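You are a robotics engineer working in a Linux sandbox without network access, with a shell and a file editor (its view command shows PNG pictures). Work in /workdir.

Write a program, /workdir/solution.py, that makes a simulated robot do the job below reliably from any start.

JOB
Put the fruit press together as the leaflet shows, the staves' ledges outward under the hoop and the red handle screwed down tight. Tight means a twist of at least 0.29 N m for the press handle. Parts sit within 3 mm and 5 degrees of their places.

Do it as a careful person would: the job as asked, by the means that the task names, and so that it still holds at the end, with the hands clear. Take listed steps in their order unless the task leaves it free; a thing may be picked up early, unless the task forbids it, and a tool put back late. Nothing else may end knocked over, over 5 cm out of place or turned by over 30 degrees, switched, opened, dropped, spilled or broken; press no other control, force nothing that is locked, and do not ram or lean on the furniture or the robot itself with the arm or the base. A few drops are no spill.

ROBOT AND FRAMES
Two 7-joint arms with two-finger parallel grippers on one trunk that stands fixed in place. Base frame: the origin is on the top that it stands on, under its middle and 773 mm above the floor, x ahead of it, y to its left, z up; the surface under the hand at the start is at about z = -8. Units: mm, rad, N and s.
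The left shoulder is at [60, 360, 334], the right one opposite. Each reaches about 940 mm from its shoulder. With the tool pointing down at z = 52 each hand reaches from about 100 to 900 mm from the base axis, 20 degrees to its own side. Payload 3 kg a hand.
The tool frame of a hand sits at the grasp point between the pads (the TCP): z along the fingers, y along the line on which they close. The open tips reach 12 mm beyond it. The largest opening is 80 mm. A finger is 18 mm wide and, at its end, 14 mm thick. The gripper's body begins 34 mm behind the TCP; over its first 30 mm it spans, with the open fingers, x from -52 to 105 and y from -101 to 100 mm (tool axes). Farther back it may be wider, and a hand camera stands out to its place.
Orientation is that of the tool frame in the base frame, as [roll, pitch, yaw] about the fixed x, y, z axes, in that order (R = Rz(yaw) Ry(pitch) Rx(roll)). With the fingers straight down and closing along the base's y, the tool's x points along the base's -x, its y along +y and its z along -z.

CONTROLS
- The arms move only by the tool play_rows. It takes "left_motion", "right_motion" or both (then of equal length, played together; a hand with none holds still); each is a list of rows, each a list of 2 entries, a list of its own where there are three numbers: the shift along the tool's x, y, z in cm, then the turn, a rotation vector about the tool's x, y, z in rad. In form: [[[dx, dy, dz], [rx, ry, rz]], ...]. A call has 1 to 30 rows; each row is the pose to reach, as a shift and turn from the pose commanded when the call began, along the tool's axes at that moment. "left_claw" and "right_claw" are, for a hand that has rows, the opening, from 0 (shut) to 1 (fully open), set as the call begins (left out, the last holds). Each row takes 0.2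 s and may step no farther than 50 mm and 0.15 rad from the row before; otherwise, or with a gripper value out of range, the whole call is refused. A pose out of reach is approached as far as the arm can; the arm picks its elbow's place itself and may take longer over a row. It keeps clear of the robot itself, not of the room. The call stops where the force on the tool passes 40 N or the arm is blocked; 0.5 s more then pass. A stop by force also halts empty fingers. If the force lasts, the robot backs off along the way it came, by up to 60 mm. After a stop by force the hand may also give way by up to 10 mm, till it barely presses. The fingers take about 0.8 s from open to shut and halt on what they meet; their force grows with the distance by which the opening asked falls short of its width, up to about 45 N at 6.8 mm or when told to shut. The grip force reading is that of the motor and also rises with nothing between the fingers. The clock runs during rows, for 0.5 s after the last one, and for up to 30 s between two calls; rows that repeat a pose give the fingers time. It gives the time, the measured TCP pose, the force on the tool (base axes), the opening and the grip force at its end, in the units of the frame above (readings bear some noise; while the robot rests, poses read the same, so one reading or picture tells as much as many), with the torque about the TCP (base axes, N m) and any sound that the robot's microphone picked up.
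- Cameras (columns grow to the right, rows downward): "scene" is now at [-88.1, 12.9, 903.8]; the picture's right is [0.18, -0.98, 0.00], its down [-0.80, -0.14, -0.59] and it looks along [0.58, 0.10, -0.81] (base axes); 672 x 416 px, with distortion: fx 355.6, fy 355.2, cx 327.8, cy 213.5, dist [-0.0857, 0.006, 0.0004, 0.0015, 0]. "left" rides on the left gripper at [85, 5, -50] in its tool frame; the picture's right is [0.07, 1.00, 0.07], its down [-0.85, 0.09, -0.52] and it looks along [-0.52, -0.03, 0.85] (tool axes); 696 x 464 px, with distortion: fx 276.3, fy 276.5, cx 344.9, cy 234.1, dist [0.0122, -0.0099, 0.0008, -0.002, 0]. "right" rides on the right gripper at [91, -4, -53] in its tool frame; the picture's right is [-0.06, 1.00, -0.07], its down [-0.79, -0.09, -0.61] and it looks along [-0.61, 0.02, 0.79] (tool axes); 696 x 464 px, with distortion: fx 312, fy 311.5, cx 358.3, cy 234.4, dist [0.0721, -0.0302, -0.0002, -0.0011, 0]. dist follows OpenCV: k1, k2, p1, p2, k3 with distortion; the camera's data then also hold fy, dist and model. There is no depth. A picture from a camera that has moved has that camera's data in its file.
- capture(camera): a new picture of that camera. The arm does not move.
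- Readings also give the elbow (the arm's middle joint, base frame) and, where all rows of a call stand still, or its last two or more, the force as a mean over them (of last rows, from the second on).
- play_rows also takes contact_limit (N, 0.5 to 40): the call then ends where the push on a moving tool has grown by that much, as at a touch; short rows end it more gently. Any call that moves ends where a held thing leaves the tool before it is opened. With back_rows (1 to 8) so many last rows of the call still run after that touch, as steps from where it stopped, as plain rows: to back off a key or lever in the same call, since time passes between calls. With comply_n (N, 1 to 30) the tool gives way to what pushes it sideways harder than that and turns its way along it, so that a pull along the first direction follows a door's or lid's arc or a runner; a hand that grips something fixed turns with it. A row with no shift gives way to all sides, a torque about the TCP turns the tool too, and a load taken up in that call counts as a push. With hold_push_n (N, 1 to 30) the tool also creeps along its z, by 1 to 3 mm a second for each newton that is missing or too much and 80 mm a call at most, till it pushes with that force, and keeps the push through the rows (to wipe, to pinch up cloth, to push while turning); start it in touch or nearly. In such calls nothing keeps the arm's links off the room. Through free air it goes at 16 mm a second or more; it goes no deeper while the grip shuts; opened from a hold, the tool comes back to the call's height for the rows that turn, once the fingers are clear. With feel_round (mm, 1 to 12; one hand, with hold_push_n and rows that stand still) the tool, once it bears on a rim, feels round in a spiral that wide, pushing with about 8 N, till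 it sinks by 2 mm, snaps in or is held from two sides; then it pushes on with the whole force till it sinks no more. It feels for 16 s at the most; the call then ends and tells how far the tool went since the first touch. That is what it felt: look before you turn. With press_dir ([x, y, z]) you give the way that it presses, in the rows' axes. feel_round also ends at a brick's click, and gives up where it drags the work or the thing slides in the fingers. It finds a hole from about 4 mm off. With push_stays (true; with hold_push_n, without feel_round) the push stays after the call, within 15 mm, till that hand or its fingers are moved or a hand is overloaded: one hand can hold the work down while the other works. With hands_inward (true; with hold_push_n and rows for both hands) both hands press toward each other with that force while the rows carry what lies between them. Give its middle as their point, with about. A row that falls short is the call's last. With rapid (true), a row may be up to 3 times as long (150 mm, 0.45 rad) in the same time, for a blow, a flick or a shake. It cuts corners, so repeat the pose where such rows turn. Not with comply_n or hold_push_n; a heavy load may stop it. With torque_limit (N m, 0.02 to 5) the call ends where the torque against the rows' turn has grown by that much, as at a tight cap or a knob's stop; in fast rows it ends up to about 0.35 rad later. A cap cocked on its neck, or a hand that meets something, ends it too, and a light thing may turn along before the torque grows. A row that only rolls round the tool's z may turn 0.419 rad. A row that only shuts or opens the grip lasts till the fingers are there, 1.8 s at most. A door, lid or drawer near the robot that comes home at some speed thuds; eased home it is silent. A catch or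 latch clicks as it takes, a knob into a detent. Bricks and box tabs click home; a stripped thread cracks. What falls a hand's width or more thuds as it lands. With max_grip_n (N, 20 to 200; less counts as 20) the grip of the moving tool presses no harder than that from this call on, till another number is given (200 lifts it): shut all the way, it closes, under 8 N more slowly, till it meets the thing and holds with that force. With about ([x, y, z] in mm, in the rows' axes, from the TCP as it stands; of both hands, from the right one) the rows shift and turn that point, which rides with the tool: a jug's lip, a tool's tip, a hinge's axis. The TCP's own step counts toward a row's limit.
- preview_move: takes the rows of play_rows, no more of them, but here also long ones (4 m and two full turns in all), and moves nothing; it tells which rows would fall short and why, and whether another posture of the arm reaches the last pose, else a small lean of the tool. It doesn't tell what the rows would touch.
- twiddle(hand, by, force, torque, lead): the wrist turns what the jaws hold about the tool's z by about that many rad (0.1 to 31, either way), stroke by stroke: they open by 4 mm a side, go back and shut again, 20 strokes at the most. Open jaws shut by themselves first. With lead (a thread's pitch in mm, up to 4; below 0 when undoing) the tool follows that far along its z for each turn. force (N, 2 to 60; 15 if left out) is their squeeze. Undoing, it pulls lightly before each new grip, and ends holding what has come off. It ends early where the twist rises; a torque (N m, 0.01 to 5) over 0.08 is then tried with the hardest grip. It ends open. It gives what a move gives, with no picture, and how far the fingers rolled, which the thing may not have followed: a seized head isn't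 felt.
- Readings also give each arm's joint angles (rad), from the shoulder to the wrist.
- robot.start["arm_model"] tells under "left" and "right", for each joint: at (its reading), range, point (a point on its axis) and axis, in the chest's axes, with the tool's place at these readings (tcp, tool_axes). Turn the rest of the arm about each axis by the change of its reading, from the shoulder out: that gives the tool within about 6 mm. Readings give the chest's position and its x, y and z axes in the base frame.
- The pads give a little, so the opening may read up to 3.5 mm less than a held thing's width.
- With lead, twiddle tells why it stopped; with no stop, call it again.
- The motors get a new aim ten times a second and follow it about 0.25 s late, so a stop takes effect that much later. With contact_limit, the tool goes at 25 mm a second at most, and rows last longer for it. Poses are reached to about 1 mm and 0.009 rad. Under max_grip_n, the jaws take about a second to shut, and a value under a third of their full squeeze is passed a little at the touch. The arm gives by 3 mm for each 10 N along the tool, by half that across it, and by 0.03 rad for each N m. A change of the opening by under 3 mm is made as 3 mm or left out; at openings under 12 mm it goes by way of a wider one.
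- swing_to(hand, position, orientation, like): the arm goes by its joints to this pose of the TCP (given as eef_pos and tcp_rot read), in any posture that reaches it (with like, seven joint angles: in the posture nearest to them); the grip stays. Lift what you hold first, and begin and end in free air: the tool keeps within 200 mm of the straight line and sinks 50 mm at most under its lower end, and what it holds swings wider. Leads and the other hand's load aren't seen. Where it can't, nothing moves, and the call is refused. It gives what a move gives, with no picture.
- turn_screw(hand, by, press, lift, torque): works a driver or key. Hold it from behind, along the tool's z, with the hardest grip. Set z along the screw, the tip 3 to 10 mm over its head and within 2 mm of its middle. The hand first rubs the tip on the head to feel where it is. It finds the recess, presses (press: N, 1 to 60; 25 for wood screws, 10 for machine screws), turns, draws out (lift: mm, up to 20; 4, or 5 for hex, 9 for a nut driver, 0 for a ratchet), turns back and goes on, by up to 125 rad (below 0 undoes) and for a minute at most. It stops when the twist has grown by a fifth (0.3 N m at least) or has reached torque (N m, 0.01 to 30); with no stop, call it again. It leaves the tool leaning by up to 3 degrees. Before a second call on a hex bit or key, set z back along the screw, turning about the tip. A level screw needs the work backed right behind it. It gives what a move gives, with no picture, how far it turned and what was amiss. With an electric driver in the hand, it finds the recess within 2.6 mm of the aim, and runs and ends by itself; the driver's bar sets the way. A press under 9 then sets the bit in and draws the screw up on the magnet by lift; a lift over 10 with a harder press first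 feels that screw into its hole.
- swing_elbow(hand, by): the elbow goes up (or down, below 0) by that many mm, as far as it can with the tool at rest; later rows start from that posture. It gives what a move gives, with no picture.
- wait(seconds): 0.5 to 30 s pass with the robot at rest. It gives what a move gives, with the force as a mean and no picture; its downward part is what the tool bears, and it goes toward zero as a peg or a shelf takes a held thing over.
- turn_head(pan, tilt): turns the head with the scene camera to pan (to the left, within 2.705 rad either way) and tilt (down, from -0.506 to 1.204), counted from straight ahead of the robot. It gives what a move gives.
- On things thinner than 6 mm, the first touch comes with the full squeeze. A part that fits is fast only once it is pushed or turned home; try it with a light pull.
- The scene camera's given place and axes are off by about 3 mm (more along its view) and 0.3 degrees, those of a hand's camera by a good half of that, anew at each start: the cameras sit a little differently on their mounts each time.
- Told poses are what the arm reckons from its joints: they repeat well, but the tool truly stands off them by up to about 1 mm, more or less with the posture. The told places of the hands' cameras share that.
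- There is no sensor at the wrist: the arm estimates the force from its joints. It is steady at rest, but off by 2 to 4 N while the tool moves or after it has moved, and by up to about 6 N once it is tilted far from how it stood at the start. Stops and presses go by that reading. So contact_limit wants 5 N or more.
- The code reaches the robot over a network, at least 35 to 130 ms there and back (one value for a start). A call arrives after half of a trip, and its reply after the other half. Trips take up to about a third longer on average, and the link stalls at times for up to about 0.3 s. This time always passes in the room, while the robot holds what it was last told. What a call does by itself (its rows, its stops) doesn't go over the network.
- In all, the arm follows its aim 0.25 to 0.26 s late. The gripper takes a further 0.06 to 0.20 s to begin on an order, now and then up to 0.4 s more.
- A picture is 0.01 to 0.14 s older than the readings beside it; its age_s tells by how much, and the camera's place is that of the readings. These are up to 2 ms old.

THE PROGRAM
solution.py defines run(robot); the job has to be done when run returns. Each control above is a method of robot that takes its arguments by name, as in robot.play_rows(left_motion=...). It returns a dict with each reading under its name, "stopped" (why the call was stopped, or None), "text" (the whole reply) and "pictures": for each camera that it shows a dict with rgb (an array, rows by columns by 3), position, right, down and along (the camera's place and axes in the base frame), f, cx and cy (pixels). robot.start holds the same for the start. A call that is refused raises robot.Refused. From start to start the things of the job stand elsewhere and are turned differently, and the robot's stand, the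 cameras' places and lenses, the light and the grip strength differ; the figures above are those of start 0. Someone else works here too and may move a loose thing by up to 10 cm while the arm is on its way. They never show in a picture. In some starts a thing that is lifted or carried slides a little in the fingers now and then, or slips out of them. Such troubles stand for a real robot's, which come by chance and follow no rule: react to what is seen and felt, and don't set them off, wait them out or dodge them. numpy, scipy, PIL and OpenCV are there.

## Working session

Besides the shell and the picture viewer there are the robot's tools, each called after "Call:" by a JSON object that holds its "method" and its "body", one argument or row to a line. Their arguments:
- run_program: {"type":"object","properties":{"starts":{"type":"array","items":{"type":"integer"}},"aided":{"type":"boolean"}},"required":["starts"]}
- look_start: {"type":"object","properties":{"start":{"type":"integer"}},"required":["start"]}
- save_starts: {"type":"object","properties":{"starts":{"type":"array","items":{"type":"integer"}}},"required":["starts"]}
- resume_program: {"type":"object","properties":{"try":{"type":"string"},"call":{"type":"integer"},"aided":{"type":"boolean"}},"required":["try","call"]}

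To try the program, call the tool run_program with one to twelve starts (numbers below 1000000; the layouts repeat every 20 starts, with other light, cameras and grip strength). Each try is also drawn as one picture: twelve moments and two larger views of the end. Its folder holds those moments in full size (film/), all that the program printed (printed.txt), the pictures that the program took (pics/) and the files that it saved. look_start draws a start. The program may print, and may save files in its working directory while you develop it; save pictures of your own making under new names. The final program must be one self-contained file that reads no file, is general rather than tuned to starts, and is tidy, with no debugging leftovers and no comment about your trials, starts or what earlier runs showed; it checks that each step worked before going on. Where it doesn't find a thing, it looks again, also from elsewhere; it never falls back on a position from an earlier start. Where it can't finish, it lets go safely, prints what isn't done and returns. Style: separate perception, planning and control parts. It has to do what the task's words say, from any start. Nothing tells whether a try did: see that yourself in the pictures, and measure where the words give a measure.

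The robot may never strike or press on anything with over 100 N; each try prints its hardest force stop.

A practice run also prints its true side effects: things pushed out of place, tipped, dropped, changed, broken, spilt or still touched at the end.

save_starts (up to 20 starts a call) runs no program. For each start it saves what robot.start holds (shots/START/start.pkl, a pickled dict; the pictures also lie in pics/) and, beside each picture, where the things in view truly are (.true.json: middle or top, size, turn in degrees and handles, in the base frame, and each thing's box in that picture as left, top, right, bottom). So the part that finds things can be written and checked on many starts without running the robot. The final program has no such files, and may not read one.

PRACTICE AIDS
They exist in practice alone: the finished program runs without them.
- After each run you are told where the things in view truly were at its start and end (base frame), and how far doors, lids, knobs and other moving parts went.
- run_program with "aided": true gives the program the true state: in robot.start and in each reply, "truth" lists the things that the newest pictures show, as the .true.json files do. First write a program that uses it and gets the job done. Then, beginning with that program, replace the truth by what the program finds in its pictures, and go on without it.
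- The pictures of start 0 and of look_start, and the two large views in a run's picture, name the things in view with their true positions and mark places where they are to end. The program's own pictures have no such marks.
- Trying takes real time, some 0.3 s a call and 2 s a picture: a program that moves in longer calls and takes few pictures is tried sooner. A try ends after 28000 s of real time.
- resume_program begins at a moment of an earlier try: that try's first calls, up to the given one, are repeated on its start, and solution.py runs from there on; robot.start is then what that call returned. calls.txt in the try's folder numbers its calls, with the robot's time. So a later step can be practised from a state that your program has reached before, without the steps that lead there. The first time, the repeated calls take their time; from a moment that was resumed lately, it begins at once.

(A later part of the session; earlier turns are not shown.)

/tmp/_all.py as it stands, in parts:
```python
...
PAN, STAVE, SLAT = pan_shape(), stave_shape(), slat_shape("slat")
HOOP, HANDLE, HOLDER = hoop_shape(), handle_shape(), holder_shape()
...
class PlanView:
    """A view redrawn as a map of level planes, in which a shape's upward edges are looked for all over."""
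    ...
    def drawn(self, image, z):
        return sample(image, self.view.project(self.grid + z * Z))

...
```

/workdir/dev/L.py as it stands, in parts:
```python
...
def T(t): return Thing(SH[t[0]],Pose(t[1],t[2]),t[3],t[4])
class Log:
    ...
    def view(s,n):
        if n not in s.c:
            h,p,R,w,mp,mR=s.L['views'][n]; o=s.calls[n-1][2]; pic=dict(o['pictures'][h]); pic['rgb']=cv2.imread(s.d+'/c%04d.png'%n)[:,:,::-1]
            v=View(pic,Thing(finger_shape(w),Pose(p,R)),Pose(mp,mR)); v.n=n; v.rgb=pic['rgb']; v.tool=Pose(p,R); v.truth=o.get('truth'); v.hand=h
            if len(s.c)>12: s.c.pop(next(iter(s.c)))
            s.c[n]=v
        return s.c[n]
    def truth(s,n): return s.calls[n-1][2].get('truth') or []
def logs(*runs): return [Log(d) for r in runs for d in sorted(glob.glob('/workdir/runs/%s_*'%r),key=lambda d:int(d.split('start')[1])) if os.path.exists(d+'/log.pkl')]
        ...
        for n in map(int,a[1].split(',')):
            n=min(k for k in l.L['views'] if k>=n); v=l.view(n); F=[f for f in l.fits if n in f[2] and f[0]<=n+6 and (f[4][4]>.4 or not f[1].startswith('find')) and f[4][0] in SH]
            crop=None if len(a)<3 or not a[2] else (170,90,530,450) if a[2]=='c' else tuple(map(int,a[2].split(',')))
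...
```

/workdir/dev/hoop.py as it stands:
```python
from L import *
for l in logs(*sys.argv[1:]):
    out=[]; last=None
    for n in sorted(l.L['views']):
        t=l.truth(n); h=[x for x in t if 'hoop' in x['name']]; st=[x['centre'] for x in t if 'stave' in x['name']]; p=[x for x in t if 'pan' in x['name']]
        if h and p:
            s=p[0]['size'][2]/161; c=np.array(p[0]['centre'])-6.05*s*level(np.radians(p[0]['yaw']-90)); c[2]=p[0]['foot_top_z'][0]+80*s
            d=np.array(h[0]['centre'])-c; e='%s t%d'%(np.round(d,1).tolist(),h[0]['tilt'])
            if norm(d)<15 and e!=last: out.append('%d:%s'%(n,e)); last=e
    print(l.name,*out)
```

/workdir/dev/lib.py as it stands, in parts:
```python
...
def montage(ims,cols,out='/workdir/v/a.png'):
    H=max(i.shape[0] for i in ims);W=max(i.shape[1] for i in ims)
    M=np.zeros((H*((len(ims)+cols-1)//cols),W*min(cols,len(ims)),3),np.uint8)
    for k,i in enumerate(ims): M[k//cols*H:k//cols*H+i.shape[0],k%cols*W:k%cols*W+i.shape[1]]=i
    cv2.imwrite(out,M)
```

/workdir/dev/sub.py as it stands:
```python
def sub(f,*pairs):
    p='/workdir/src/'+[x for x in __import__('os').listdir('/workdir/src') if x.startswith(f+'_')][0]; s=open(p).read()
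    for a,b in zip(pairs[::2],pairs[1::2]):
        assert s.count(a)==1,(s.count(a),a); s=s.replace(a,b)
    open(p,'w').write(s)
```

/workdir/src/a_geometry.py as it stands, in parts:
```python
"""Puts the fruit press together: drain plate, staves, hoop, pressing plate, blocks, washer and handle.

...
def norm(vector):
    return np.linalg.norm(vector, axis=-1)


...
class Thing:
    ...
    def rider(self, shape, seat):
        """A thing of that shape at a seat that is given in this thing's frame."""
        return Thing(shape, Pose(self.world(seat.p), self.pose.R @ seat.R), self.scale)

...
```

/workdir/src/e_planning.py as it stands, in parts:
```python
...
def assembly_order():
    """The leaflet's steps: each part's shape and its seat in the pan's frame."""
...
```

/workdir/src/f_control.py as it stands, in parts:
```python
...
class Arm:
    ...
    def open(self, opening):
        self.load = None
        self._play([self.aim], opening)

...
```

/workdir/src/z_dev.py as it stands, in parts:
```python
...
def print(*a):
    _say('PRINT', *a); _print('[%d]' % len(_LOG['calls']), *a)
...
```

```bash
cd /workdir/dev; python3 hoop.py 026; ./lg 026_27 586 640 210 | grep -v "track_pan\|fit find_parts [^hw]" | cut -c1-200 | awk '!/ l 2 t=/' | head -70
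```

```text
026_21 259:[1.2, -1.6, 8.0] t4 279:[1.2, -0.6, 2.0] t2 296:[1.2, -0.6, 1.0] t0
026_23 259:[-0.3, 0.6, 1.5] t1 279:[0.7, 1.6, 0.5] t0 438:[0.7, 0.6, 0.5] t0 478:[-0.3, 0.6, 0.5] t0 494:[0.7, 1.2, 0.5] t0
026_26 255:[-1.3, 1.2, 8.5] t8 275:[0.7, 2.2, -0.5] t0 290:[-1.3, 2.2, -0.5] t0 308:[-0.3, 1.2, -0.5] t0
026_27 518:[-0.4, 0.8, 4.5] t5 539:[0.6, 0.8, -0.5] t0
026_28 282:[0.6, 0.6, 3.5] t2 304:[0.6, 2.6, 0.5] t1 337:[1.6, 2.6, 0.5] t0 522:[1.6, 2.5, 0.5] t0
026_29 257:[0.6, 1.0, 4.5] t4 278:[0.6, 1.0, 1.5] t0 293:[0.6, 2.0, 1.5] t1 312:[0.6, 2.0, 1.5] t0 323:[0.6, 2.0, 1.5] t1 351:[0.6, 2.0, 1.5] t0 488:[0.5, 1.8, 0.5] t0
[586] l 12 {act_limit: 6} t=1307 [499.8 37.7 117.4] [-3.138 -0.004 0.599] F [1.1 0.9 -1.0] Tz 0.17 w 45.3 44.2 q [0.1 0.4 0.5 2.2 -0.4 0.6 -1.7] 
[587] l 1 {left_claw: 0.74} t=1308 [499.8 37.6 117.3] [-3.131 -0.009 0.599] F [1.0 0.5 -0.8] Tz 0.15 w 59.1 0.1 q [0.1 0.4 0.5 2.2 -0.4 0.6 -1.6] 
[588] l 3 t=1309 [500.1 37.6 166.2] [-3.131 -0.009 0.6] F [1.7 1.5 -2.3] Tz -0.19 w 59.1 0.0 q [0.0 0.3 0.6 2.2 -0.3 0.7 -1.7] 
[589] capture left
[589] fit fit_seated block 0.67 [500.49 38.52 101.84] moved [0.19 0.16 0.48] tilt 1.3 yaw 7.7
[589] fit fit_seated block 0.64 [500.87 38.74 102.24] moved [0.01 0.28 0.14] tilt 1.6 yaw 7.7
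[589] STEP 15 washer
[590] l 10 {left_claw: 0.54} t=1313 [397.7 275.0 186.1] [-3.14 0.0 0.525] F [1.8 0.7 -0.9] Tz -0.03 w 43.2 0.0 q [-0.1 -0.4 0.4 2.9 0.3 0.6 -2.5] 
[591] l 16 {act_limit: 9} t=1320 [398.2 275.1 39.0] [-3.138 0.0 0.525] F [2.2 0.5 -1.6] Tz 0.07 w 43.2 0.0 q [-0.1 0.2 0.2 2.8 -0.5 0.1 -2.0] 
[593] capture left
[593] fit fit_lying washer 0.76 [400.16 275.54 -1. ] moved [0.53 0.19 0.25] tilt 0.0 yaw 0.0
[593] fit fit_lying washer 0.77 [399.7 275.28 -1.51] moved [0.87 0.27 0.43] tilt 1.4 yaw -0.0
[593] fit look_closely washer 0.81 [399.56 275.3 -1.65] moved [-0.6 -0.24 -0.65] tilt 0.0 yaw 0.0
[593] GRIP left washer purpose 0 cost -1.5 w 26.8 open 42.8 slack 3.1 at [ 0. 0. 14.6] lean 0.00
[595] l 7 {act_limit: 7} t=1324 [398.9 275.5 12.6] [-3.138 0.0 0.525] F [0.8 0.6 -1.1] Tz 0.02 w 43.2 0.0 q [0.1 0.4 0.0 2.8 -0.7 0.0 -1.9] 
[596] l 1 {left_claw: 0.0} t=1326 [398.9 275.5 12.6] [-3.138 0.0 0.525] F [1.1 0.6 -1.3] Tz 0.02 w 26.1 44.2 q [0.1 0.4 0.0 2.8 -0.7 0.0 -1.9] 
[597] l 16 t=1328 [456.5 140.3 177.4] [-3.133 -0.001 0.573] F [1.6 0.8 -0.8] Tz 0.05 w 0.0 34.0 q [-0.3 -0.0 0.8 2.5 0.0 0.6 -2.1] row 13 (left hand): the held thing left the tool; the commanded pose 
[597] PRINT washer: it slipped out of the fingers
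[598] l 1 {left_claw: 0.07} t=1330 [456.6 140.2 177.3] [-3.134 0.0 0.571] F [1.5 1.2 -0.9] Tz 0.08 w 6.0 0.0 q [-0.3 -0.0 0.8 2.5 0.0 0.6 -2.1] 
[599] l 1 t=1331 [456.1 140.3 186.2] [-3.134 0.0 0.571] F [2.2 0.7 -0.8] Tz -0.21 w 6.0 0.1 q [-0.3 -0.0 0.8 2.5 0.1 0.6 -2.1] 
[600] l 3 t=1332 [456.0 140.1 245.6] [-3.136 0.0 0.571] F [1.5 0.3 -2.4] Tz -0.09 w 6.0 0.0 q [-0.2 -0.2 0.7 2.5 0.2 0.8 -2.2] 
[601] swing l 0 t=1334 [456.0 139.9 245.2] [-3.133 -0.002 0.571] F [3.0 1.1 -1.2] Tz 0.01 w 6.0 0.1 q [0.6 -0.2 -0.1 2.5 -0.0 0.8 -2.0] 
[602] l 20 {left_claw: 1.0} t=1340 [437.9 102.8 242.8] [-3.136 -0.011 2.998] F [1.0 1.2 -2.1] Tz -0.16 w 80.1 0.0 q [0.4 -0.1 0.2 2.5 0.0 0.8 0.4] 
[603] l 10 {left_claw: 1.0} t=1342 [429.3 83.5 241.8] [-3.14 -0.016 -2.082] F [2.4 1.5 -1.7] Tz -0.01 w 80.1 0.0 q [0.4 -0.1 0.3 2.5 0.1 0.8 1.6] 
[605] capture left
[606] l 13 {left_claw: 1.0} t=1347 [394.1 151.6 241.7] [-3.14 -0.014 2.9] F [1.7 1.9 -1.5] Tz 0.0 w 80.1 0.1 q [0.5 -0.3 0.1 2.7 0.0 0.8 0.3] 
[608] capture left
[609] l 14 {left_claw: 1.0} t=1351 [456.5 204.0 241.3] [-3.14 -0.005 1.496] F [1.3 0.7 -1.4] Tz -0.09 w 80.1 0.1 q [0.6 -0.2 -0.2 2.6 -0.1 0.8 -1.2] 
[611] capture left
[612] l 14 {left_claw: 1.0} t=1356 [519.1 151.5 241.5] [3.14 -0.009 0.1] F [1.6 1.8 -2.0] Tz 0.04 w 80.1 0.1 q [0.7 -0.0 -0.3 2.3 -0.0 0.8 -2.6] 
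[614] capture left
[614] fit fit_lying washer 0.75 [434.76 172.92 -8.92] moved [ 0.04 -0.02 -0.42] tilt 0.0 yaw 0.0
[614] fit fit_lying washer 0.75 [434.79 172.75 -8.89] moved [-0.1 -0.18 -0.47] tilt 1.1 yaw 0.0
[614] fit fit_lying washer 0.21 [416.9 173.37 33.43] moved [-0.57 -0.24 -0.64] tilt 0.0 yaw 0.0
[614] fit fit_lying washer 0.22 [421.87 174.95 28.01] moved [0.52 0.14 0.45] tilt 23.1 yaw -1.6
[614] fit fit_lying washer 0.16 [428.6 153.48 31.51] moved [0.59 0.33 1.12] tilt 0.0 yaw 0.0
[614] fit fit_lying washer 0.21 [428.63 154.4 31.27] moved [0.4 0. 0.71] tilt 19.7 yaw 0.0
[614] fit fit_lying washer 0.20 [224.12 178.57 76.21] moved [-1.88 -0.26 -0.98] tilt 0.0 yaw 0.0
[614] fit fit_lying washer 0.25 [226.32 178.04 78.02] moved [-0.43 -0.43 -0.48] tilt 17.7 yaw 1.5
[614] fit fit_lying washer 0.27 [254.58 196.76 107.19] moved [ 2.3 -0.04 2.79] tilt 0.0 yaw 0.0
[614] fit fit_lying washer 0.22 [241.59 183.64 91.53] moved [ 0.77 -0.56 1.12] tilt 21.3 yaw 2.2
[614] fit fit_lying washer 0.24 [223.72 202.32 90.67] moved [-1.07 -0.31 -0.23] tilt 0.0 yaw 0.0
[614] fit fit_lying washer 0.21 [232.92 201.24 95.61] moved [ 0.92 -0.13 0.8 ] tilt 1.7 yaw 0.0
[614] fit fit_lying washer 0.18 [277.16 172.85 -0.37] moved [-0.91 -0.05 0.49] tilt 0.0 yaw 0.0
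[614] fit fit_lying washer 0.19 [273.3 169.4 -2.39] moved [ 0.17 -0.42 0.3 ] tilt 12.5 yaw -0.7
[614] fit fit_lying washer 0.34 [314.78 171.69 32.85] moved [-0.01 -0.28 -0.33] tilt 0.0 yaw 0.0
[614] fit fit_lying washer 0.36 [314.92 172.94 33.51] moved [ 0.22 -0.22 -0.57] tilt 11.1 yaw 0.1
[614] fit fit_lying washer 0.15 [284.54 172.76 5.4 ] moved [-0.03 0.29 0.27] tilt 0.0 yaw 0.0
[614] fit fit_lying washer 0.15 [284.07 173.67 5.77] moved [-0.25 1.13 1.13] tilt 7.1 yaw 0.3
[614] fit fit_lying washer 0.35 [312.32 171.37 30.52] moved [-0.29 -0.46 -0.53] tilt 0.0 yaw 0.0
[614] fit fit_lying washer 0.38 [308.28 172.02 34.35] moved [-0.47 -0.25 0.1 ] tilt 21.7 yaw -0.3
[614] fit fit_lying washer 0.11 [331.7 172.17 48.31] moved [ 0.09 -0.17 -0.06] tilt 0.0 yaw 0.0
[614] fit fit_lying washer 0.14 [336.56 169.35 58.06] moved [ 0.09 -0.33 -0.06] tilt 12.2 yaw 0.3
[614] fit fit_lying washer 0.19 [285.33 154.45 -9.7 ] moved [0.49 0.71 0.65] tilt 0.0 yaw 0.0
[614] fit fit_lying washer 0.19 [283.41 151.13 -2.67] moved [-0.1 0.5 1.77] tilt 30.7 yaw 1.0
[614] fit fit_lying washer 0.20 [364. 169.16 81.04] moved [0.01 0.02 0.34] tilt 0.0 yaw 0.0
[614] fit fit_lying washer 0.20 [363.31 169.13 80.95] moved [-0.52 -0.41 -0.18] tilt 4.8 yaw -0.2
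[615] l 12 {left_claw: 0.54} t=1366 [434.7 173.0 186.2] [3.14 0.003 1.307] F [2.5 1.9 -1.9] Tz -0.03 w 42.9 0.1 q [0.6 -0.1 -0.2 2.7 -0.0 0.6 -1.3] 
[616] l 17 {act_limit: 9} t=1373 [434.6 172.3 33.0] [3.14 0.004 1.306] F [2.0 2.9 -0.5] Tz 0.18 w 42.9 0.0 q [0.6 0.3 -0.1 2.6 0.2 0.2 -1.5] 
[618] capture left
[618] fit fit_lying washer 0.63 [434.27 173.45 -8.65] moved [0.47 0.13 0.64] tilt 0.0 yaw 0.0
[618] fit fit_lying washer 0.66 [434.31 173.32 -8.83] moved [ 0.1 -0.05 -0.11] tilt 2.2 yaw -0.0
[618] fit look_closely washer 0.72 [434.57 173.01 -8.92] moved [ 0.3 -0.44 -0.28] tilt 0.0 yaw 0.0
[618] GRIP left washer purpose 0 cost -0.9 w 26.9 open 42.9 slack 3.1 at [ 0. 0. 14.56] lean 0.00
[620] l 7 {act_limit: 7} t=1377 [434.3 172.4 5.0] [3.14 0.002 1.306] F [3.4 2.1 -1.5] Tz 0.03 w 42.9 0.0 q [0.6 0.4 -0.1 2.6 0.3 0.1 -1.6] 
[621] l 1 {left_claw: 0.0} t=1379 [434.3 172.5 5.0] [3.14 0.004 1.306] F [3.6 2.1 -1.4] Tz 0.04 w 26.1 44.3 q [0.6 0.4 -0.1 2.6 0.3 0.1 -1.6] 
[622] l 15 t=1382 [499.5 37.5 177.9] [3.133 0.006 0.602] F [0.7 2.7 -1.6] Tz -0.1 w 26.1 44.2 q [0.8 0.2 -0.2 2.2 0.1 0.7 -2.0] 
[624] capture left
[624] fit fit_held washer 0.72 [499.78 38.03 163.42] moved [0.6 0.21 0.34] tilt 0.8 yaw -40.8
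[624] fit fit_held washer 0.72 [500. 38.18 163.62] moved [1.1 0.59 0.81] tilt 0.7 yaw -41.0
```

```bash
cd /workdir/dev; python3 L.py 0.6 3 026_27:592,612,634,652,713 026_28:238 026_23:234 026_27:63 026_28:252
```

```text
(no output)
```

View /workdir/v/a.png

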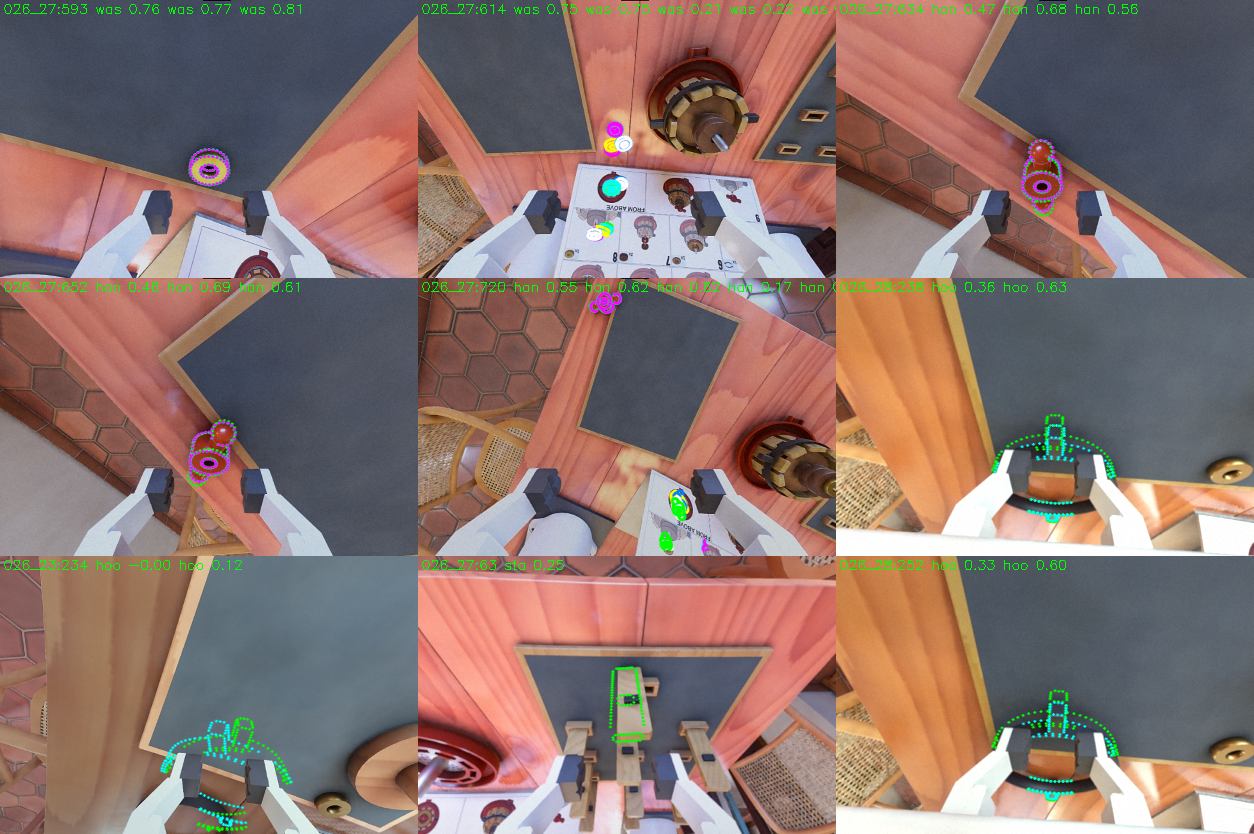

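```bash
cd /workdir/dev; for a in "026_27 633 636" "026_27 652 654" "026_27 713 715" "026_28 236 240" "026_28 252 254" "026_28 264 270"; do ./lg $a 200 | grep -v "capture\| 0\.[0-4]. \["; done; python3 - <<'E'
from L import *
l=Log('026_23')
for n in (23,234,242): print(n,[(t['centre'],t['yaw'],t['tilt']) for k in range(n-3,n+4) for t in l.truth(k) if 'hoop' in t['name']])
E
```

```text
[633] l 2 t=1407 [589.7 512.2 30.4] [3.122 -0.136 -0.775] F [2.0 2.5 -1.2] Tz 0.0 w 40.2 0.0 q [0.3 0.7 -0.6 2.1 1.0 0.6 1.4] 
[634] fit fit_lying handle 0.68 [593.27 510.11 -7.5 ] moved [ 0.33 -0.26 0.74] tilt 8.4 yaw 135.0
[634] fit look_closely handle 0.56 [593.82 509.1 -6.45] moved [ 0.55 -1. 1.05] tilt 9.3 yaw 134.8
[634] GRIP left handle purpose 0 cost -0.1 w 25.3 open 41.3 slack 4.0 at [ 0. 0. 14.6] lean 0.16
[635] l 2 t=1408 [590.4 512.7 27.4] [3.124 -0.161 -0.784] F [1.9 2.6 -0.8] Tz -0.08 w 40.2 0.1 q [0.3 0.7 -0.6 2.1 1.0 0.6 1.3] 
[636] l 7 {act_limit: 7} t=1410 [591.8 510.6 12.0] [3.122 -0.16 -0.784] F [1.2 1.4 0.0] Tz 0.04 w 40.2 0.1 q [0.3 0.7 -0.5 2.1 1.0 0.5 1.3] row 6 (left hand): the force on the tool changed by as much 
[636] PRINT handle: the fingers met something on their way in
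[652] fit fit_lying handle 0.69 [594.85 509.86 -8.23] moved [ 0.61 -0.37 1.01] tilt 8.1 yaw 132.7
[652] fit look_closely handle 0.61 [595.84 509.27 -7.32] moved [ 0.99 -0.59 0.92] tilt 8.8 yaw 132.7
[652] GRIP left handle purpose 0 cost 3.0 w 25.3 open 41.3 slack 4.0 at [ 0. 0. 14.56] lean 0.15
[653] l 3 t=1449 [593.2 514.2 27.7] [3.067 -0.131 -0.471] F [1.5 1.8 -1.0] Tz -0.05 w 41.1 0.0 q [-1.0 0.7 0.7 2.2 -0.7 0.4 -3.5] 
[654] l 7 {act_limit: 7} t=1451 [594.6 512.1 10.6] [3.065 -0.131 -0.471] F [2.7 1.8 -0.5] Tz 0.05 w 41.1 0.0 q [-1.0 0.8 0.7 2.1 -0.8 0.4 -3.5] row 7 (left hand): the force on the tool changed by as m
[654] PRINT handle: the fingers met something on their way in
[713] l 2 t=1573 [597.5 509.9 26.9] [3.133 -0.021 0.722] F [1.7 1.0 -1.0] Tz 0.05 w 71.1 0.0 q [-0.5 0.6 0.2 2.2 -0.2 0.4 -2.5] 
[714] l 7 {act_limit: 7} t=1575 [597.0 509.3 11.2] [3.133 -0.021 0.722] F [1.9 1.5 -0.6] Tz -0.06 w 71.1 0.1 q [-0.5 0.6 0.2 2.2 -0.3 0.4 -2.5] row 6 (left hand): the force on the tool passed its limi
[715] l 1 {left_claw: 0.0} t=1576 [597.1 509.4 11.2] [3.133 -0.021 0.722] F [1.7 1.4 -0.5] Tz -0.04 w 59.4 44.6 q [-0.5 0.6 0.2 2.2 -0.3 0.4 -2.5] 
[715] PRINT handle: the fingers shut to 59 mm not to 55 mm
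[236] l 7 t=365 [462.7 325.0 41.9] [-3.136 0.003 0.11] F [-1.7 2.0 2.0] Tz 0.0 w 26.7 0.0 q [0.3 0.3 -0.1 2.7 0.2 0.2 -3.1] 
[237] l 2 t=366 [463.6 324.1 43.0] [3.138 0.002 0.11] F [-0.9 0.6 2.1] Tz -0.02 w 26.7 0.1 q [0.3 0.3 -0.1 2.7 0.2 0.2 -3.1] 
[238] fit fit_lying hoop 0.63 [391.39 315.65 -1.15] moved [-0.67 0.18 -0.47] tilt 3.5 yaw 6.0
[238] GRIP left hoop purpose 0 cost -1.1 w 11.1 open 27.1 slack 4.0 at [74. -0. 15.08] lean 0.06
[239] l 2 t=367 [457.2 322.3 38.0] [3.138 -0.059 0.105] F [0.5 0.5 0.8] Tz 0.04 w 26.7 0.0 q [0.2 0.3 -0.1 2.7 0.2 0.1 -3.1] 
[240] l 7 {act_limit: 7} t=369 [457.9 321.7 29.6] [3.138 -0.059 0.103] F [1.2 0.1 3.8] Tz 0.02 w 26.7 0.0 q [0.2 0.3 -0.1 2.7 0.2 0.0 -3.1] row 4 (left hand): the force on the tool changed by as much 
[240] PRINT hoop: the fingers met something on their way in
[252] fit fit_lying hoop 0.60 [389.16 315.72 -2.42] moved [-0.15 0.06 0.04] tilt 3.0 yaw 6.3
[252] GRIP left hoop purpose 0 cost 2.9 w 11.2 open 27.2 slack 4.0 at [74. 0. 15.06] lean 0.05
[253] l 2 t=392 [455.0 322.9 36.4] [3.141 -0.046 0.112] F [0.9 -0.2 2.5] Tz 0.06 w 27.2 0.1 q [0.2 0.3 -0.0 2.7 0.0 0.1 -3.0] 
[254] l 7 {act_limit: 7} t=393 [455.4 322.6 29.5] [3.141 -0.046 0.112] F [0.1 0.0 2.3] Tz 0.06 w 27.2 0.0 q [0.1 0.3 -0.0 2.7 0.0 0.1 -3.0] row 4 (left hand): the force on the tool changed by as much 
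[254] PRINT hoop: the fingers met something on their way in
[264] l 8 {left_claw: 0.34} t=414 [461.2 324.4 191.3] [3.129 -0.077 0.124] F [0.5 -1.2 2.3] Tz -0.01 w 27.4 0.0 q [0.0 -0.2 0.1 2.8 0.0 0.5 -2.9] 
[265] l 7 t=416 [462.1 324.6 48.5] [3.131 -0.077 0.124] F [-0.5 -0.6 0.9] Tz -0.01 w 27.4 0.1 q [0.0 0.3 0.0 2.7 -0.2 0.1 -2.8] 
[266] fit fit_lying hoop 0.63 [396.15 316.91 2.32] moved [ 0.58 -0.24 0.38] tilt 4.9 yaw 6.8
[266] fit look_closely hoop 0.60 [396.78 316.98 2.71] moved [0.63 0.06 0.39] tilt 5.0 yaw 6.8
[266] GRIP left hoop purpose 0 cost 6.9 w 11.2 open 27.2 slack 4.0 at [74. 0. 15.06] lean 0.09
[267] l 2 t=417 [462.4 324.4 43.7] [3.131 -0.086 0.124] F [0.4 1.8 2.3] Tz -0.04 w 27.4 0.1 q [0.0 0.3 0.0 2.7 -0.2 0.0 -2.8] 
[268] l 7 {act_limit: 7} t=419 [464.7 324.6 23.1] [3.131 -0.086 0.126] F [-0.6 -0.7 0.9] Tz 0.05 w 27.4 0.1 q [0.1 0.4 -0.0 2.7 -0.2 -0.0 -2.7] 
[269] l 1 {left_claw: 0.0} t=420 [464.5 324.5 23.1] [3.131 -0.094 0.124] F [-0.8 -1.9 2.0] Tz -0.04 w 10.6 44.1 q [0.1 0.4 -0.0 2.7 -0.2 -0.0 -2.7] 
[270] l 20 t=424 [500.7 14.6 191.1] [3.138 -0.01 1.684] F [0.2 -0.2 0.2] Tz 0.0 w 10.6 43.7 q [0.2 0.3 0.5 2.2 -0.2 0.8 -0.7] 
23 [([376.0, 404.0, 6.0], -160.0, 5), ([376.0, 404.0, 6.0], -160.0, 5), ([376.0, 404.0, 6.0], -160.0, 5), ([376.0, 404.0, 6.0], -160.0, 5), ([376.0, 404.0, 6.0], -160.0, 5), ([376.0, 404.0, 6.0], -160.0, 5), ([376.0, 404.0, 6.0], -160.0, 5)]
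234 [([376.0, 404.0, 6.0], -160.0, 5), ([376.0, 404.0, 6.0], -160.0, 5), ([278.0, 415.0, -1.0], -157.0, 0), ([278.0, 415.0, -1.0], -157.0, 0), ([278.0, 415.0, -1.0], -157.0, 0), ([278.0, 415.0, -1.0], -157.0, 0), ([278.0, 415.0, -1.0], -157.0, 0)]
242 [([278.0, 415.0, -1.0], -157.0, 0), ([278.0, 415.0, -1.0], -157.0, 0), ([278.0, 415.0, -1.0], -157.0, 0), ([278.0, 415.0, -1.0], -157.0, 0), ([278.0, 415.0, -1.0], -157.0, 0), ([278.0, 415.0, -1.0], -157.0, 0), ([278.0, 415.0, -1.0], -157.0, 0)]
```

```bash
cd /workdir/dev; ./lg 026_27 120 460 200 | grep "GRIP\|PRINT\|STEP\|stopped\|force on the tool \(pa\|ex\)\|fit_offered\|look_closely\|blocked\|40 N" | cut -c1-190; grep -n "40" ../runs/026_start27/log.txt | grep "stopped" | grep -v "changed by" | cut -c1-330
```

```text
[122] fit look_closely stave 0.73 [ 484.49 -331.67 -1.22] moved [-0.11 0.05 -0.09] tilt 0.0 yaw -9.8
[122] GRIP right stave purpose 0 cost -0.4 w 24.1 open 40.1 slack 4.0 at [-0. 0. 91.06] lean 0.16
[126] PRINT stave: it slipped out of the fingers
[144] fit look_closely stave 0.75 [ 669.99 -245.34 -1.13] moved [ 0.77 -0.17 0.62] tilt 0.0 yaw 8.6
[144] GRIP right stave purpose 0 cost -0.1 w 24.1 open 40.1 slack 4.0 at [-0. 0. 91.06] lean 0.16
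[158] STEP 5 stave
[163] fit look_closely stave 0.73 [ 485.27 -261.57 -1.09] moved [0.39 0.1 0.31] tilt 0.0 yaw 5.4
[163] GRIP right stave purpose 0 cost -0.1 w 24.1 open 40.1 slack 4.0 at [ 0. 0. 91.06] lean 0.16
[176] STEP 6 stave
[180] fit look_closely stave 0.65 [ 485.33 -183.06 -0.99] moved [0.45 0.17 0.34] tilt 0.0 yaw 18.5
[180] GRIP right stave purpose 0 cost 0.1 w 24.1 open 40.1 slack 4.0 at [ 0. 0. 91.06] lean 0.16
[193] STEP 7 stave
[197] fit look_closely stave 0.68 [ 445.45 -339.7 -1.25] moved [ 0.42 -0.03 0.47] tilt 0.0 yaw 0.2
[197] GRIP right stave purpose 0 cost -0.2 w 24.1 open 40.1 slack 4.0 at [ 0. 0. 91.06] lean 0.16
[210] STEP 8 stave
[214] fit look_closely stave 0.57 [ 411.17 -262.81 -1.29] moved [0.26 0.13 0.26] tilt 0.0 yaw -3.9
[214] GRIP right stave purpose 0 cost -0.2 w 24.1 open 40.1 slack 4.0 at [ 0. 0. 91.06] lean 0.16
[227] STEP 9 stave
[231] fit look_closely stave 0.61 [ 402.4 -185.32 -1.28] moved [-0.03 0.17 -0.01] tilt 0.0 yaw -18.0
[231] GRIP right stave purpose 0 cost -0.5 w 24.1 open 40.1 slack 4.0 at [-0. -0. 91.06] lean 0.16
[235] PRINT stave: it slipped out of the fingers
[254] fit look_closely stave 0.80 [ 560.04 -399.92 -4.56] moved [-0.15 -0.07 0.04] tilt 84.1 yaw -141.8
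[254] GRIP right stave purpose 1 cost 10.6 w 24.1 open 40.1 slack 7.8 at [-5.5 0.06 41.5 ] lean 0.00
[265] fit fit_offered stave 0.74 [ 597.39 -127.77 244.83] moved [0.57 1.51 0.24] tilt 30.9 yaw 70.0
[267] GRIP left stave purpose 0 cost 0.8 w 24.1 open 40.1 slack 4.0 at [-0. 0. 91.06] lean 0.70
[286] STEP 10 stave
[294] fit look_closely stave 0.74 [ 370.72 -191.96 -4.34] moved [-0.07 -0.1 -0.3 ] tilt 89.9 yaw -2.1
[294] GRIP right stave purpose 1 cost 10.8 w 24.2 open 40.2 slack 3.4 at [ 9.66 0.23 40.97] lean 0.02
[296] PRINT stave: the fingers met something on their way in
[324] fit look_closely stave 0.74 [ 370.61 -191.86 -4.45] moved [-0.05 -0.19 -0.26] tilt 89.8 yaw 1.0
[324] GRIP right stave purpose 1 cost 11.9 w 24.5 open 40.5 slack 3.8 at [ 9.85 0.6 24.68] lean 0.05
[326] PRINT stave: the fingers met something on their way in
[353] fit look_closely stave 0.74 [ 370.67 -191.95 -4.32] moved [-0.05 -0.17 -0.34] tilt 89.9 yaw -6.9
[353] GRIP right stave purpose 1 cost 14.8 w 24.4 open 40.4 slack 3.6 at [ 9.83 0.52 41. ] lean 0.04
[355] PRINT stave: the fingers met something on their way in
[382] fit look_closely stave 0.74 [ 370.67 -192.04 -4.7 ] moved [-0.12 -0.49 -0.59] tilt 89.7 yaw 17.3
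[382] GRIP right stave purpose 1 cost 15.9 w 24.3 open 40.3 slack 3.4 at [ 9.99 0.4 24.65] lean 0.03
[384] PRINT stave: the fingers met something on their way in
[411] fit look_closely stave 0.74 [ 370.81 -192.13 -4.57] moved [ 0.23 0.68 -0.38] tilt 90.1 yaw 176.0
[411] GRIP right stave purpose 2 cost 16.7 w 24.1 open 40.1 slack 7.9 at [ 9.8 0.13 57.35] lean 0.02
[437] fit look_closely stave 0.88 [ 538.82 -247.38 2.74] moved [-0. 0.14 -0.14] tilt 89.9 yaw 171.4
[437] GRIP right stave purpose 2 cost 16.7 w 24.1 open 40.1 slack 7.5 at [10.24 -0.13 57.3 ] lean 0.01
487:[235]    play_ r 18 {} t=406 [401.9, -185.1, 157.9] [-3.14, 0.155, -0.318] F [0.4, -0.4, -1.6] Tz -0.12 w 0.0 32.9 q [-0.0, -0.1, 0.5, 2.7, 0.3, 0.7, -2.6] stopped in row 4 (right hand): the held thing left the tool; the commanded pose is now the measured one
1275:[597]    play_ l 16 {} t=1328 [456.5, 140.3, 177.4] [-3.133, -0.001, 0.573] F [1.6, 0.8, -0.8] Tz 0.05 w 0.0 34.0 q [-0.3, -0.0, 0.8, 2.5, 0.0, 0.6, -2.1] stopped in row 13 (left hand): the held thing left the tool; the commanded pose is now the measured one
1524:[714]    play_ l 7 {'act_limit': 7} t=1575 [597.0, 509.3, 11.2] [3.133, -0.021, 0.722] F [1.9, 1.5, -0.6] Tz -0.06 w 71.1 0.1 q [-0.5, 0.6, 0.2, 2.2, -0.3, 0.4, -2.5] stopped in row 6 (left hand): the force on the tool passed its limit at 40 N (the readings are from after the 
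1623:[759]    play_ l 7 {'act_limit': 7} t=1663 [598.7, 511.3, 10.6] [3.056, -0.145, -0.487] F [0.4, 3.2, -0.5] Tz -0.06 w 40.8 0.0 q [-1.2, 0.9, 0.8, 2.1, -1.0, 0.5, -3.4] stopped in row 6 (left hand): the force on the tool passed its limit at 40 N (the readings are from after the 
```

```bash
cd /workdir/dev; sed -i "s/(f\[4\]\[4\]>.4 or not f\[1\].startswith('find'))/(f[4][4]>.42 or not f[1].startswith(('find','fit_ly')))/" L.py; python3 - <<'E'
from sub import sub
sub('z',"startswith('find') or r.score > .4","startswith(('find', 'fit_ly')) or r.score > .42")
E
./lg 026_27 437 490 200 | grep "GRIP\|PRINT\|STEP\|look_closely" | cut -c1-190; python3 L.py 0.6 3 026_27:294,322,411,437,254,265
```

```text
[437] fit look_closely stave 0.88 [ 538.82 -247.38 2.74] moved [-0. 0.14 -0.14] tilt 89.9 yaw 171.4
[437] GRIP right stave purpose 2 cost 16.7 w 24.1 open 40.1 slack 7.5 at [10.24 -0.13 57.3 ] lean 0.01
[465] fit look_closely stave 0.89 [ 489.37 -217.92 2.66] moved [-0.37 0.03 0.47] tilt 89.8 yaw -107.9
[465] GRIP right stave purpose 1 cost 15.3 w 24.2 open 40.2 slack 3.1 at [10.05 -0.27 40.93] lean 0.01
[478] GRIP left stave purpose 0 cost 0.8 w 24.1 open 40.1 slack 4.0 at [-0. 0. 91.06] lean 0.47
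```

View /workdir/v/a.png

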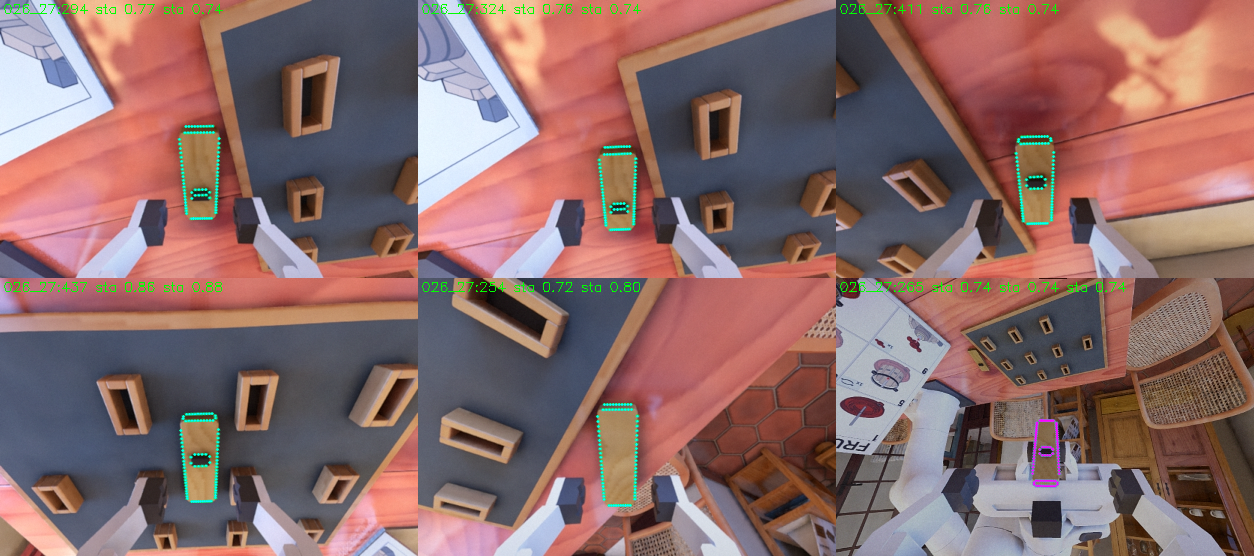

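```bash
cd /workdir/dev; cat > t30.py <<'E'
from L import *
ims=[]
for l in logs('026')[:6]:
    cal=[y for y in open(l.d+'/log.txt') if ' CAL ' in y][0].split('CAL')[1].replace('[',' ').replace(']',' ').split(); p=np.array(cal[:3],float); s=float(cal[3])
    for nm,side in (('drain plate',1),('stave',-1)):
        f=[f for f in l.fits if f[4][0]==nm][0]; c=p+(0,300*side,0)
        pl=[PlanView(l.view(n),c,280,2) for n in f[2]]
        D=[q.drawn(q.view.image,p[2]+8*s) for q in pl]
        im=np.where(D[1].sum(2,keepdims=True)>0,(D[1]+D[0])/2,D[0]).astype(np.uint8)[:,:,::-1].copy()
        for k in range(0,280,25): im[k,::5]=255; im[::5,k]=255
        cv2.putText(im,'%s s%.3f'%(l.name,s),(3,13),0,.45,(0,255,0),1); ims.append(im)
montage(ims[::2]+ims[1::2],6)
E
python3 t30.py
```

```text
(no output)
```

View /workdir/v/a.png

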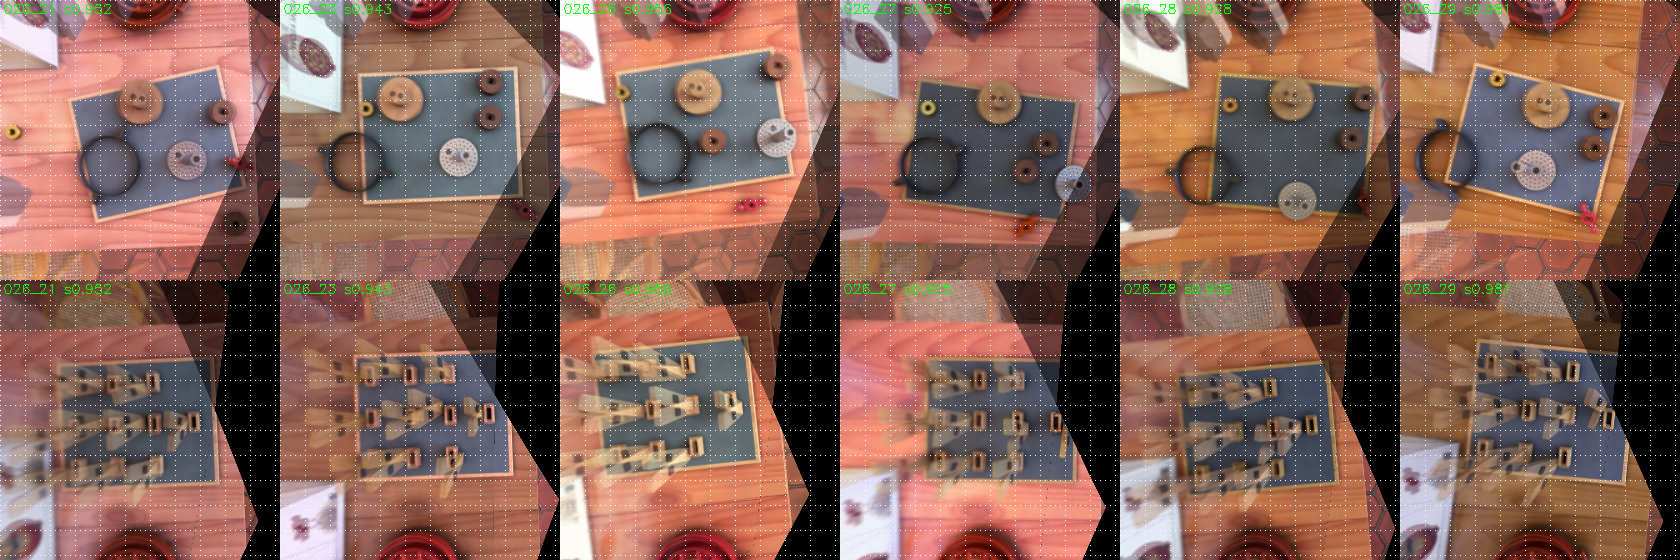

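```bash
cd /workdir/dev; ./lg 026_28 272 322 170 | grep -v " [lr] [12] t=\|capture" | sed 's/ q \[.*//; s/Tz.*//'; for s in 21 23 26 27 28 29; do echo $s $(grep -c "GRIP.*hoop" ../runs/026_start$s/log.txt); done
```

```text
[274] fit fit_held hoop 0.49 [505.76 -55.45 174.62] moved [0.62 0.27 1.25] tilt 1.1 yaw 96.0
[274] fit fit_held hoop 0.58 [505.64 -53.73 177.08] moved [-0.2 0.75 0.83] tilt 0.9 yaw 96.0
[274] fit track_pan pan 0.68 [505.51 -53.62 -3.89] moved [ 0.06 -0.05 0. ] tilt 0.0 yaw 6.0
[275] l 7 t=429 [497.9 15.2 111.5] [-3.14 0.016 1.684] F [0.7 -0.4 0.7] 
[276] fit fit_held hoop 0.41 [505.12 -54.7 98.18] moved [-0.01 -0.27 -1.14] tilt 0.5 yaw 95.9
[276] fit fit_held hoop 0.43 [506.16 -56.48 98.17] moved [-0.25 -0.16 0.41] tilt 1.6 yaw 96.5
[276] fit track_pan pan 0.69 [505.34 -53.53 -3.89] moved [-0.02 -0.09 0. ] tilt 0.0 yaw 6.0
[278] l 5 {act_limit: 6} t=432 [497.2 16.2 100.8] [-3.14 0.012 1.691] F [0.2 0.6 0.1] 
[279] l 14 {act_limit: 25} t=435 [497.7 15.9 78.7] [3.138 0.026 1.686] F [-0.9 3.2 6.3] 
[280] l 1 {left_claw: 0.31} t=437 [497.8 16.0 78.6] [3.138 0.026 1.684] F [0.7 0.3 1.8] 
[281] l 3 t=438 [497.1 15.8 128.3] [3.14 0.01 1.686] F [-0.4 0.1 1.6] 
[282] fit track_pan pan 0.62 [505.4 -53.47 -3.89] moved [ 0.19 -0.26 0. ] tilt 0.0 yaw 6.0
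[282] fit fit_seated hoop 0.64 [505.38 -53.4 66.64] moved [-0.52 0.07 1.05] tilt 1.9 yaw 96.1
[282] fit fit_seated hoop 0.64 [505.35 -53.5 67.12] moved [ 0.08 -0.12 -1.69] tilt 2.4 yaw 96.1
[283] l 7 {left_claw: 1.0} t=440 [503.0 -31.6 211.6] [-3.14 -0.026 1.506] F [-0.1 0.6 2.1] 
[286] l 12 {left_claw: 1.0} t=444 [525.0 -42.6 212.0] [3.136 -0.032 0.306] F [-0.2 -0.1 0.9] 
[288] fit track_pan pan 0.59 [505.8 -54.04 -3.89] moved [-0.18 -0.23 0. ] tilt 0.0 yaw 6.0
[288] fit fit_seated hoop 0.66 [505.77 -53.96 66.63] moved [-0.35 0.64 0.71] tilt 2.3 yaw 96.1
[288] fit fit_seated hoop 0.66 [505.8 -53.98 66.67] moved [ 0.28 0.64 -1.8 ] tilt 2.3 yaw 96.1
[289] l 20 t=450 [468.0 500.6 328.0] [-3.141 0.007 1.571] F [0.4 0.8 0.6] 
[292] r 13 {ight_claw: 0.34} t=456 [513.7 -131.4 196.8] [3.134 0.358 -1.464] F [-0.1 -1.0 2.9] 
[293] r 5 t=457 [513.2 -132.3 111.1] [3.134 0.358 -1.464] F [0.3 -2.6 1.5] 
[295] fit track_pan pan 0.74 [505.38 -54.72 -3.28] moved [-0.07 -0.03 0. ] tilt 0.0 yaw 6.0
[295] GRIP right hoop purpose 0 cost 2.0 w 11.2 open 27.2 slack 4.0 at [-74. 0. 17.81] lean 0.36
[297] r 7 {act_limit: 7} t=461 [513.2 -122.1 87.1] [3.135 0.356 -1.464] F [0.3 -3.9 3.6] 
[298] r 1 {ight_claw: 0.0} t=462 [513.1 -122.2 87.2] [3.135 0.356 -1.471] F [0.0 -2.3 1.7] 
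[299] r 5 {act_limit: 25} t=464 [513.3 -122.2 81.8] [3.136 0.396 -1.474] F [-1.5 0.2 3.9] 
[300] r 1 {ight_claw: 0.31} t=465 [513.3 -122.2 80.8] [3.136 0.396 -1.476] F [-1.3 1.0 0.6] 
[301] r 3 t=466 [513.2 -122.0 130.9] [3.138 0.396 -1.474] F [1.3 -2.4 0.2] 
[302] r 9 {ight_claw: 1.0} t=468 [513.1 -79.6 213.2] [-3.142 -0.066 -1.503] F [-1.6 -4.3 -0.6] 
[305] r 12 {ight_claw: 1.0} t=472 [532.3 -56.2 213.0] [3.141 -0.065 -0.302] F [0.6 -4.1 -0.6] 
[307] fit track_pan pan 0.65 [505.4 -54.22 -3.28] moved [ 0.04 -0.17 0. ] tilt 0.0 yaw 6.0
[307] fit fit_seated hoop 0.66 [505.99 -52.51 65.17] moved [-0.14 0.63 -1.27] tilt 0.9 yaw 97.0
[307] fit fit_seated hoop 0.66 [505.94 -52.47 65.08] moved [ 0.08 0.48 -1.25] tilt 0.8 yaw 97.0
[308] r 15 {ight_claw: 0.34} t=478 [515.3 -130.9 200.8] [-3.128 0.389 -1.447] F [-0.4 -0.3 0.9] 
[309] r 5 t=479 [515.6 -131.1 108.8] [-3.128 0.389 -1.445] F [0.6 -0.5 1.0] 
[310] fit track_pan pan 0.75 [505.42 -54.5 -3.28] moved [ 0.1 -0.1 0. ] tilt 0.0 yaw 6.0
[310] GRIP right hoop purpose 0 cost 2.0 w 11.2 open 27.2 slack 4.0 at [-74. -0. 17.81] lean 0.39
[312] r 7 {act_limit: 7} t=482 [514.7 -120.6 82.8] [-3.128 0.389 -1.445] F [-2.8 -1.2 2.3] 
[313] r 1 {ight_claw: 0.0} t=484 [514.8 -121.1 82.9] [-3.128 0.387 -1.445] F [-2.2 -2.3 2.1] 
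[314] r 3 {act_limit: 25} t=485 [513.6 -122.3 81.4] [-3.136 0.4 -1.464] F [-0.8 -1.4 6.1] 
[315] r 1 {ight_claw: 0.31} t=486 [513.6 -122.3 80.2] [-3.136 0.4 -1.473] F [-0.4 -1.2 2.9] 
[316] r 3 t=487 [513.1 -122.6 129.7] [-3.138 0.4 -1.473] F [-0.9 -1.5 1.1] 
[317] r 9 {ight_claw: 1.0} t=489 [513.2 -79.1 212.6] [-3.14 -0.068 -1.503] F [0.7 -2.3 1.4] 
[320] r 12 {ight_claw: 1.0} t=493 [533.0 -56.1 213.2] [3.14 -0.066 -0.298] F [-0.4 -2.9 1.3] 
[322] fit track_pan pan 0.64 [505.62 -54.25 -3.28] moved [ 0.01 -0.19 0. ] tilt 0.0 yaw 6.0
[322] fit fit_seated hoop 0.67 [506.31 -52.4 64.93] moved [-0.02 0.77 -1.44] tilt 0.6 yaw 96.6
[322] fit fit_seated hoop 0.67 [506.21 -52.34 64.73] moved [ 0.05 0.34 -0.92] tilt 0.6 yaw 96.6
21 3
23 4
26 4
27 2
28 6
29 4
```

```bash
cd /workdir/dev; cat > t31.py <<'E'
from L import *
for l in logs(*sys.argv[1:]):
    n=max(l.L['views'])
    F=[f for f in l.fits if f[0]==n and f[1]=='fit_seated']
    if not F: continue
    pan=T([f for f in l.fits if f[1]=='track_pan'][-1][4]); O=[o for o in assembly_order() if o[0] in (STAVE,HOOP,HANDLE)]
    out=[]
    for k,(sh,se) in enumerate(O):
        g=pan.rider(sh,se); a,b=(T(f[4]) for f in F[2*k:2*k+2]); p=b if b.score>a.score+.03 else a
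        out.append('%.2f/%.1f/%.1f'%(p.score,norm(p.middle-g.middle),np.degrees(p.tilt)))
    print(l.name,*out)
E
python3 t31.py 026
```

```text
026_21 0.58/0.9/0.1 0.71/0.4/0.6 0.61/0.8/0.3 0.60/1.4/0.3 0.82/0.7/1.3 0.64/0.4/1.3 0.70/0.7/0.1 0.62/0.9/0.2 0.69/0.2/0.4 0.68/0.8/0.3 0.74/1.1/0.5 0.61/0.9/0.9
026_23 0.68/0.3/0.2 0.74/0.2/0.2 0.69/0.5/0.2 0.80/0.3/0.3 0.67/1.3/0.8 0.82/0.3/0.4 0.72/0.4/0.2 0.78/0.2/0.2 0.67/0.5/1.1 0.71/0.7/0.3 0.71/1.3/0.3 0.64/0.3/0.6
026_26 0.68/0.2/0.3 0.61/0.4/0.4 0.72/0.6/0.5 0.59/0.3/0.4 0.74/0.4/0.6 0.74/1.2/1.2 0.67/0.7/0.6 0.73/0.9/0.2 0.63/0.8/0.6 0.72/0.6/0.7 0.66/1.4/0.5 0.59/0.5/0.5
026_28 0.61/0.9/0.4 0.60/0.7/0.7 0.59/0.8/0.4 0.65/1.4/0.7 0.70/1.4/0.7 0.71/0.6/0.9 0.68/0.5/0.5 0.66/0.6/0.9 0.71/0.5/0.5 0.68/0.7/0.7 0.62/2.3/0.5 0.54/0.6/0.4
026_29 0.67/0.3/0.3 0.74/0.3/0.3 0.68/0.6/0.3 0.73/1.3/0.3 0.68/2.7/2.4 0.79/0.7/0.3 0.70/0.4/0.9 0.78/0.3/0.2 0.69/0.5/0.5 0.72/0.7/0.3 0.74/2.1/0.5 0.63/0.3/0.1
```

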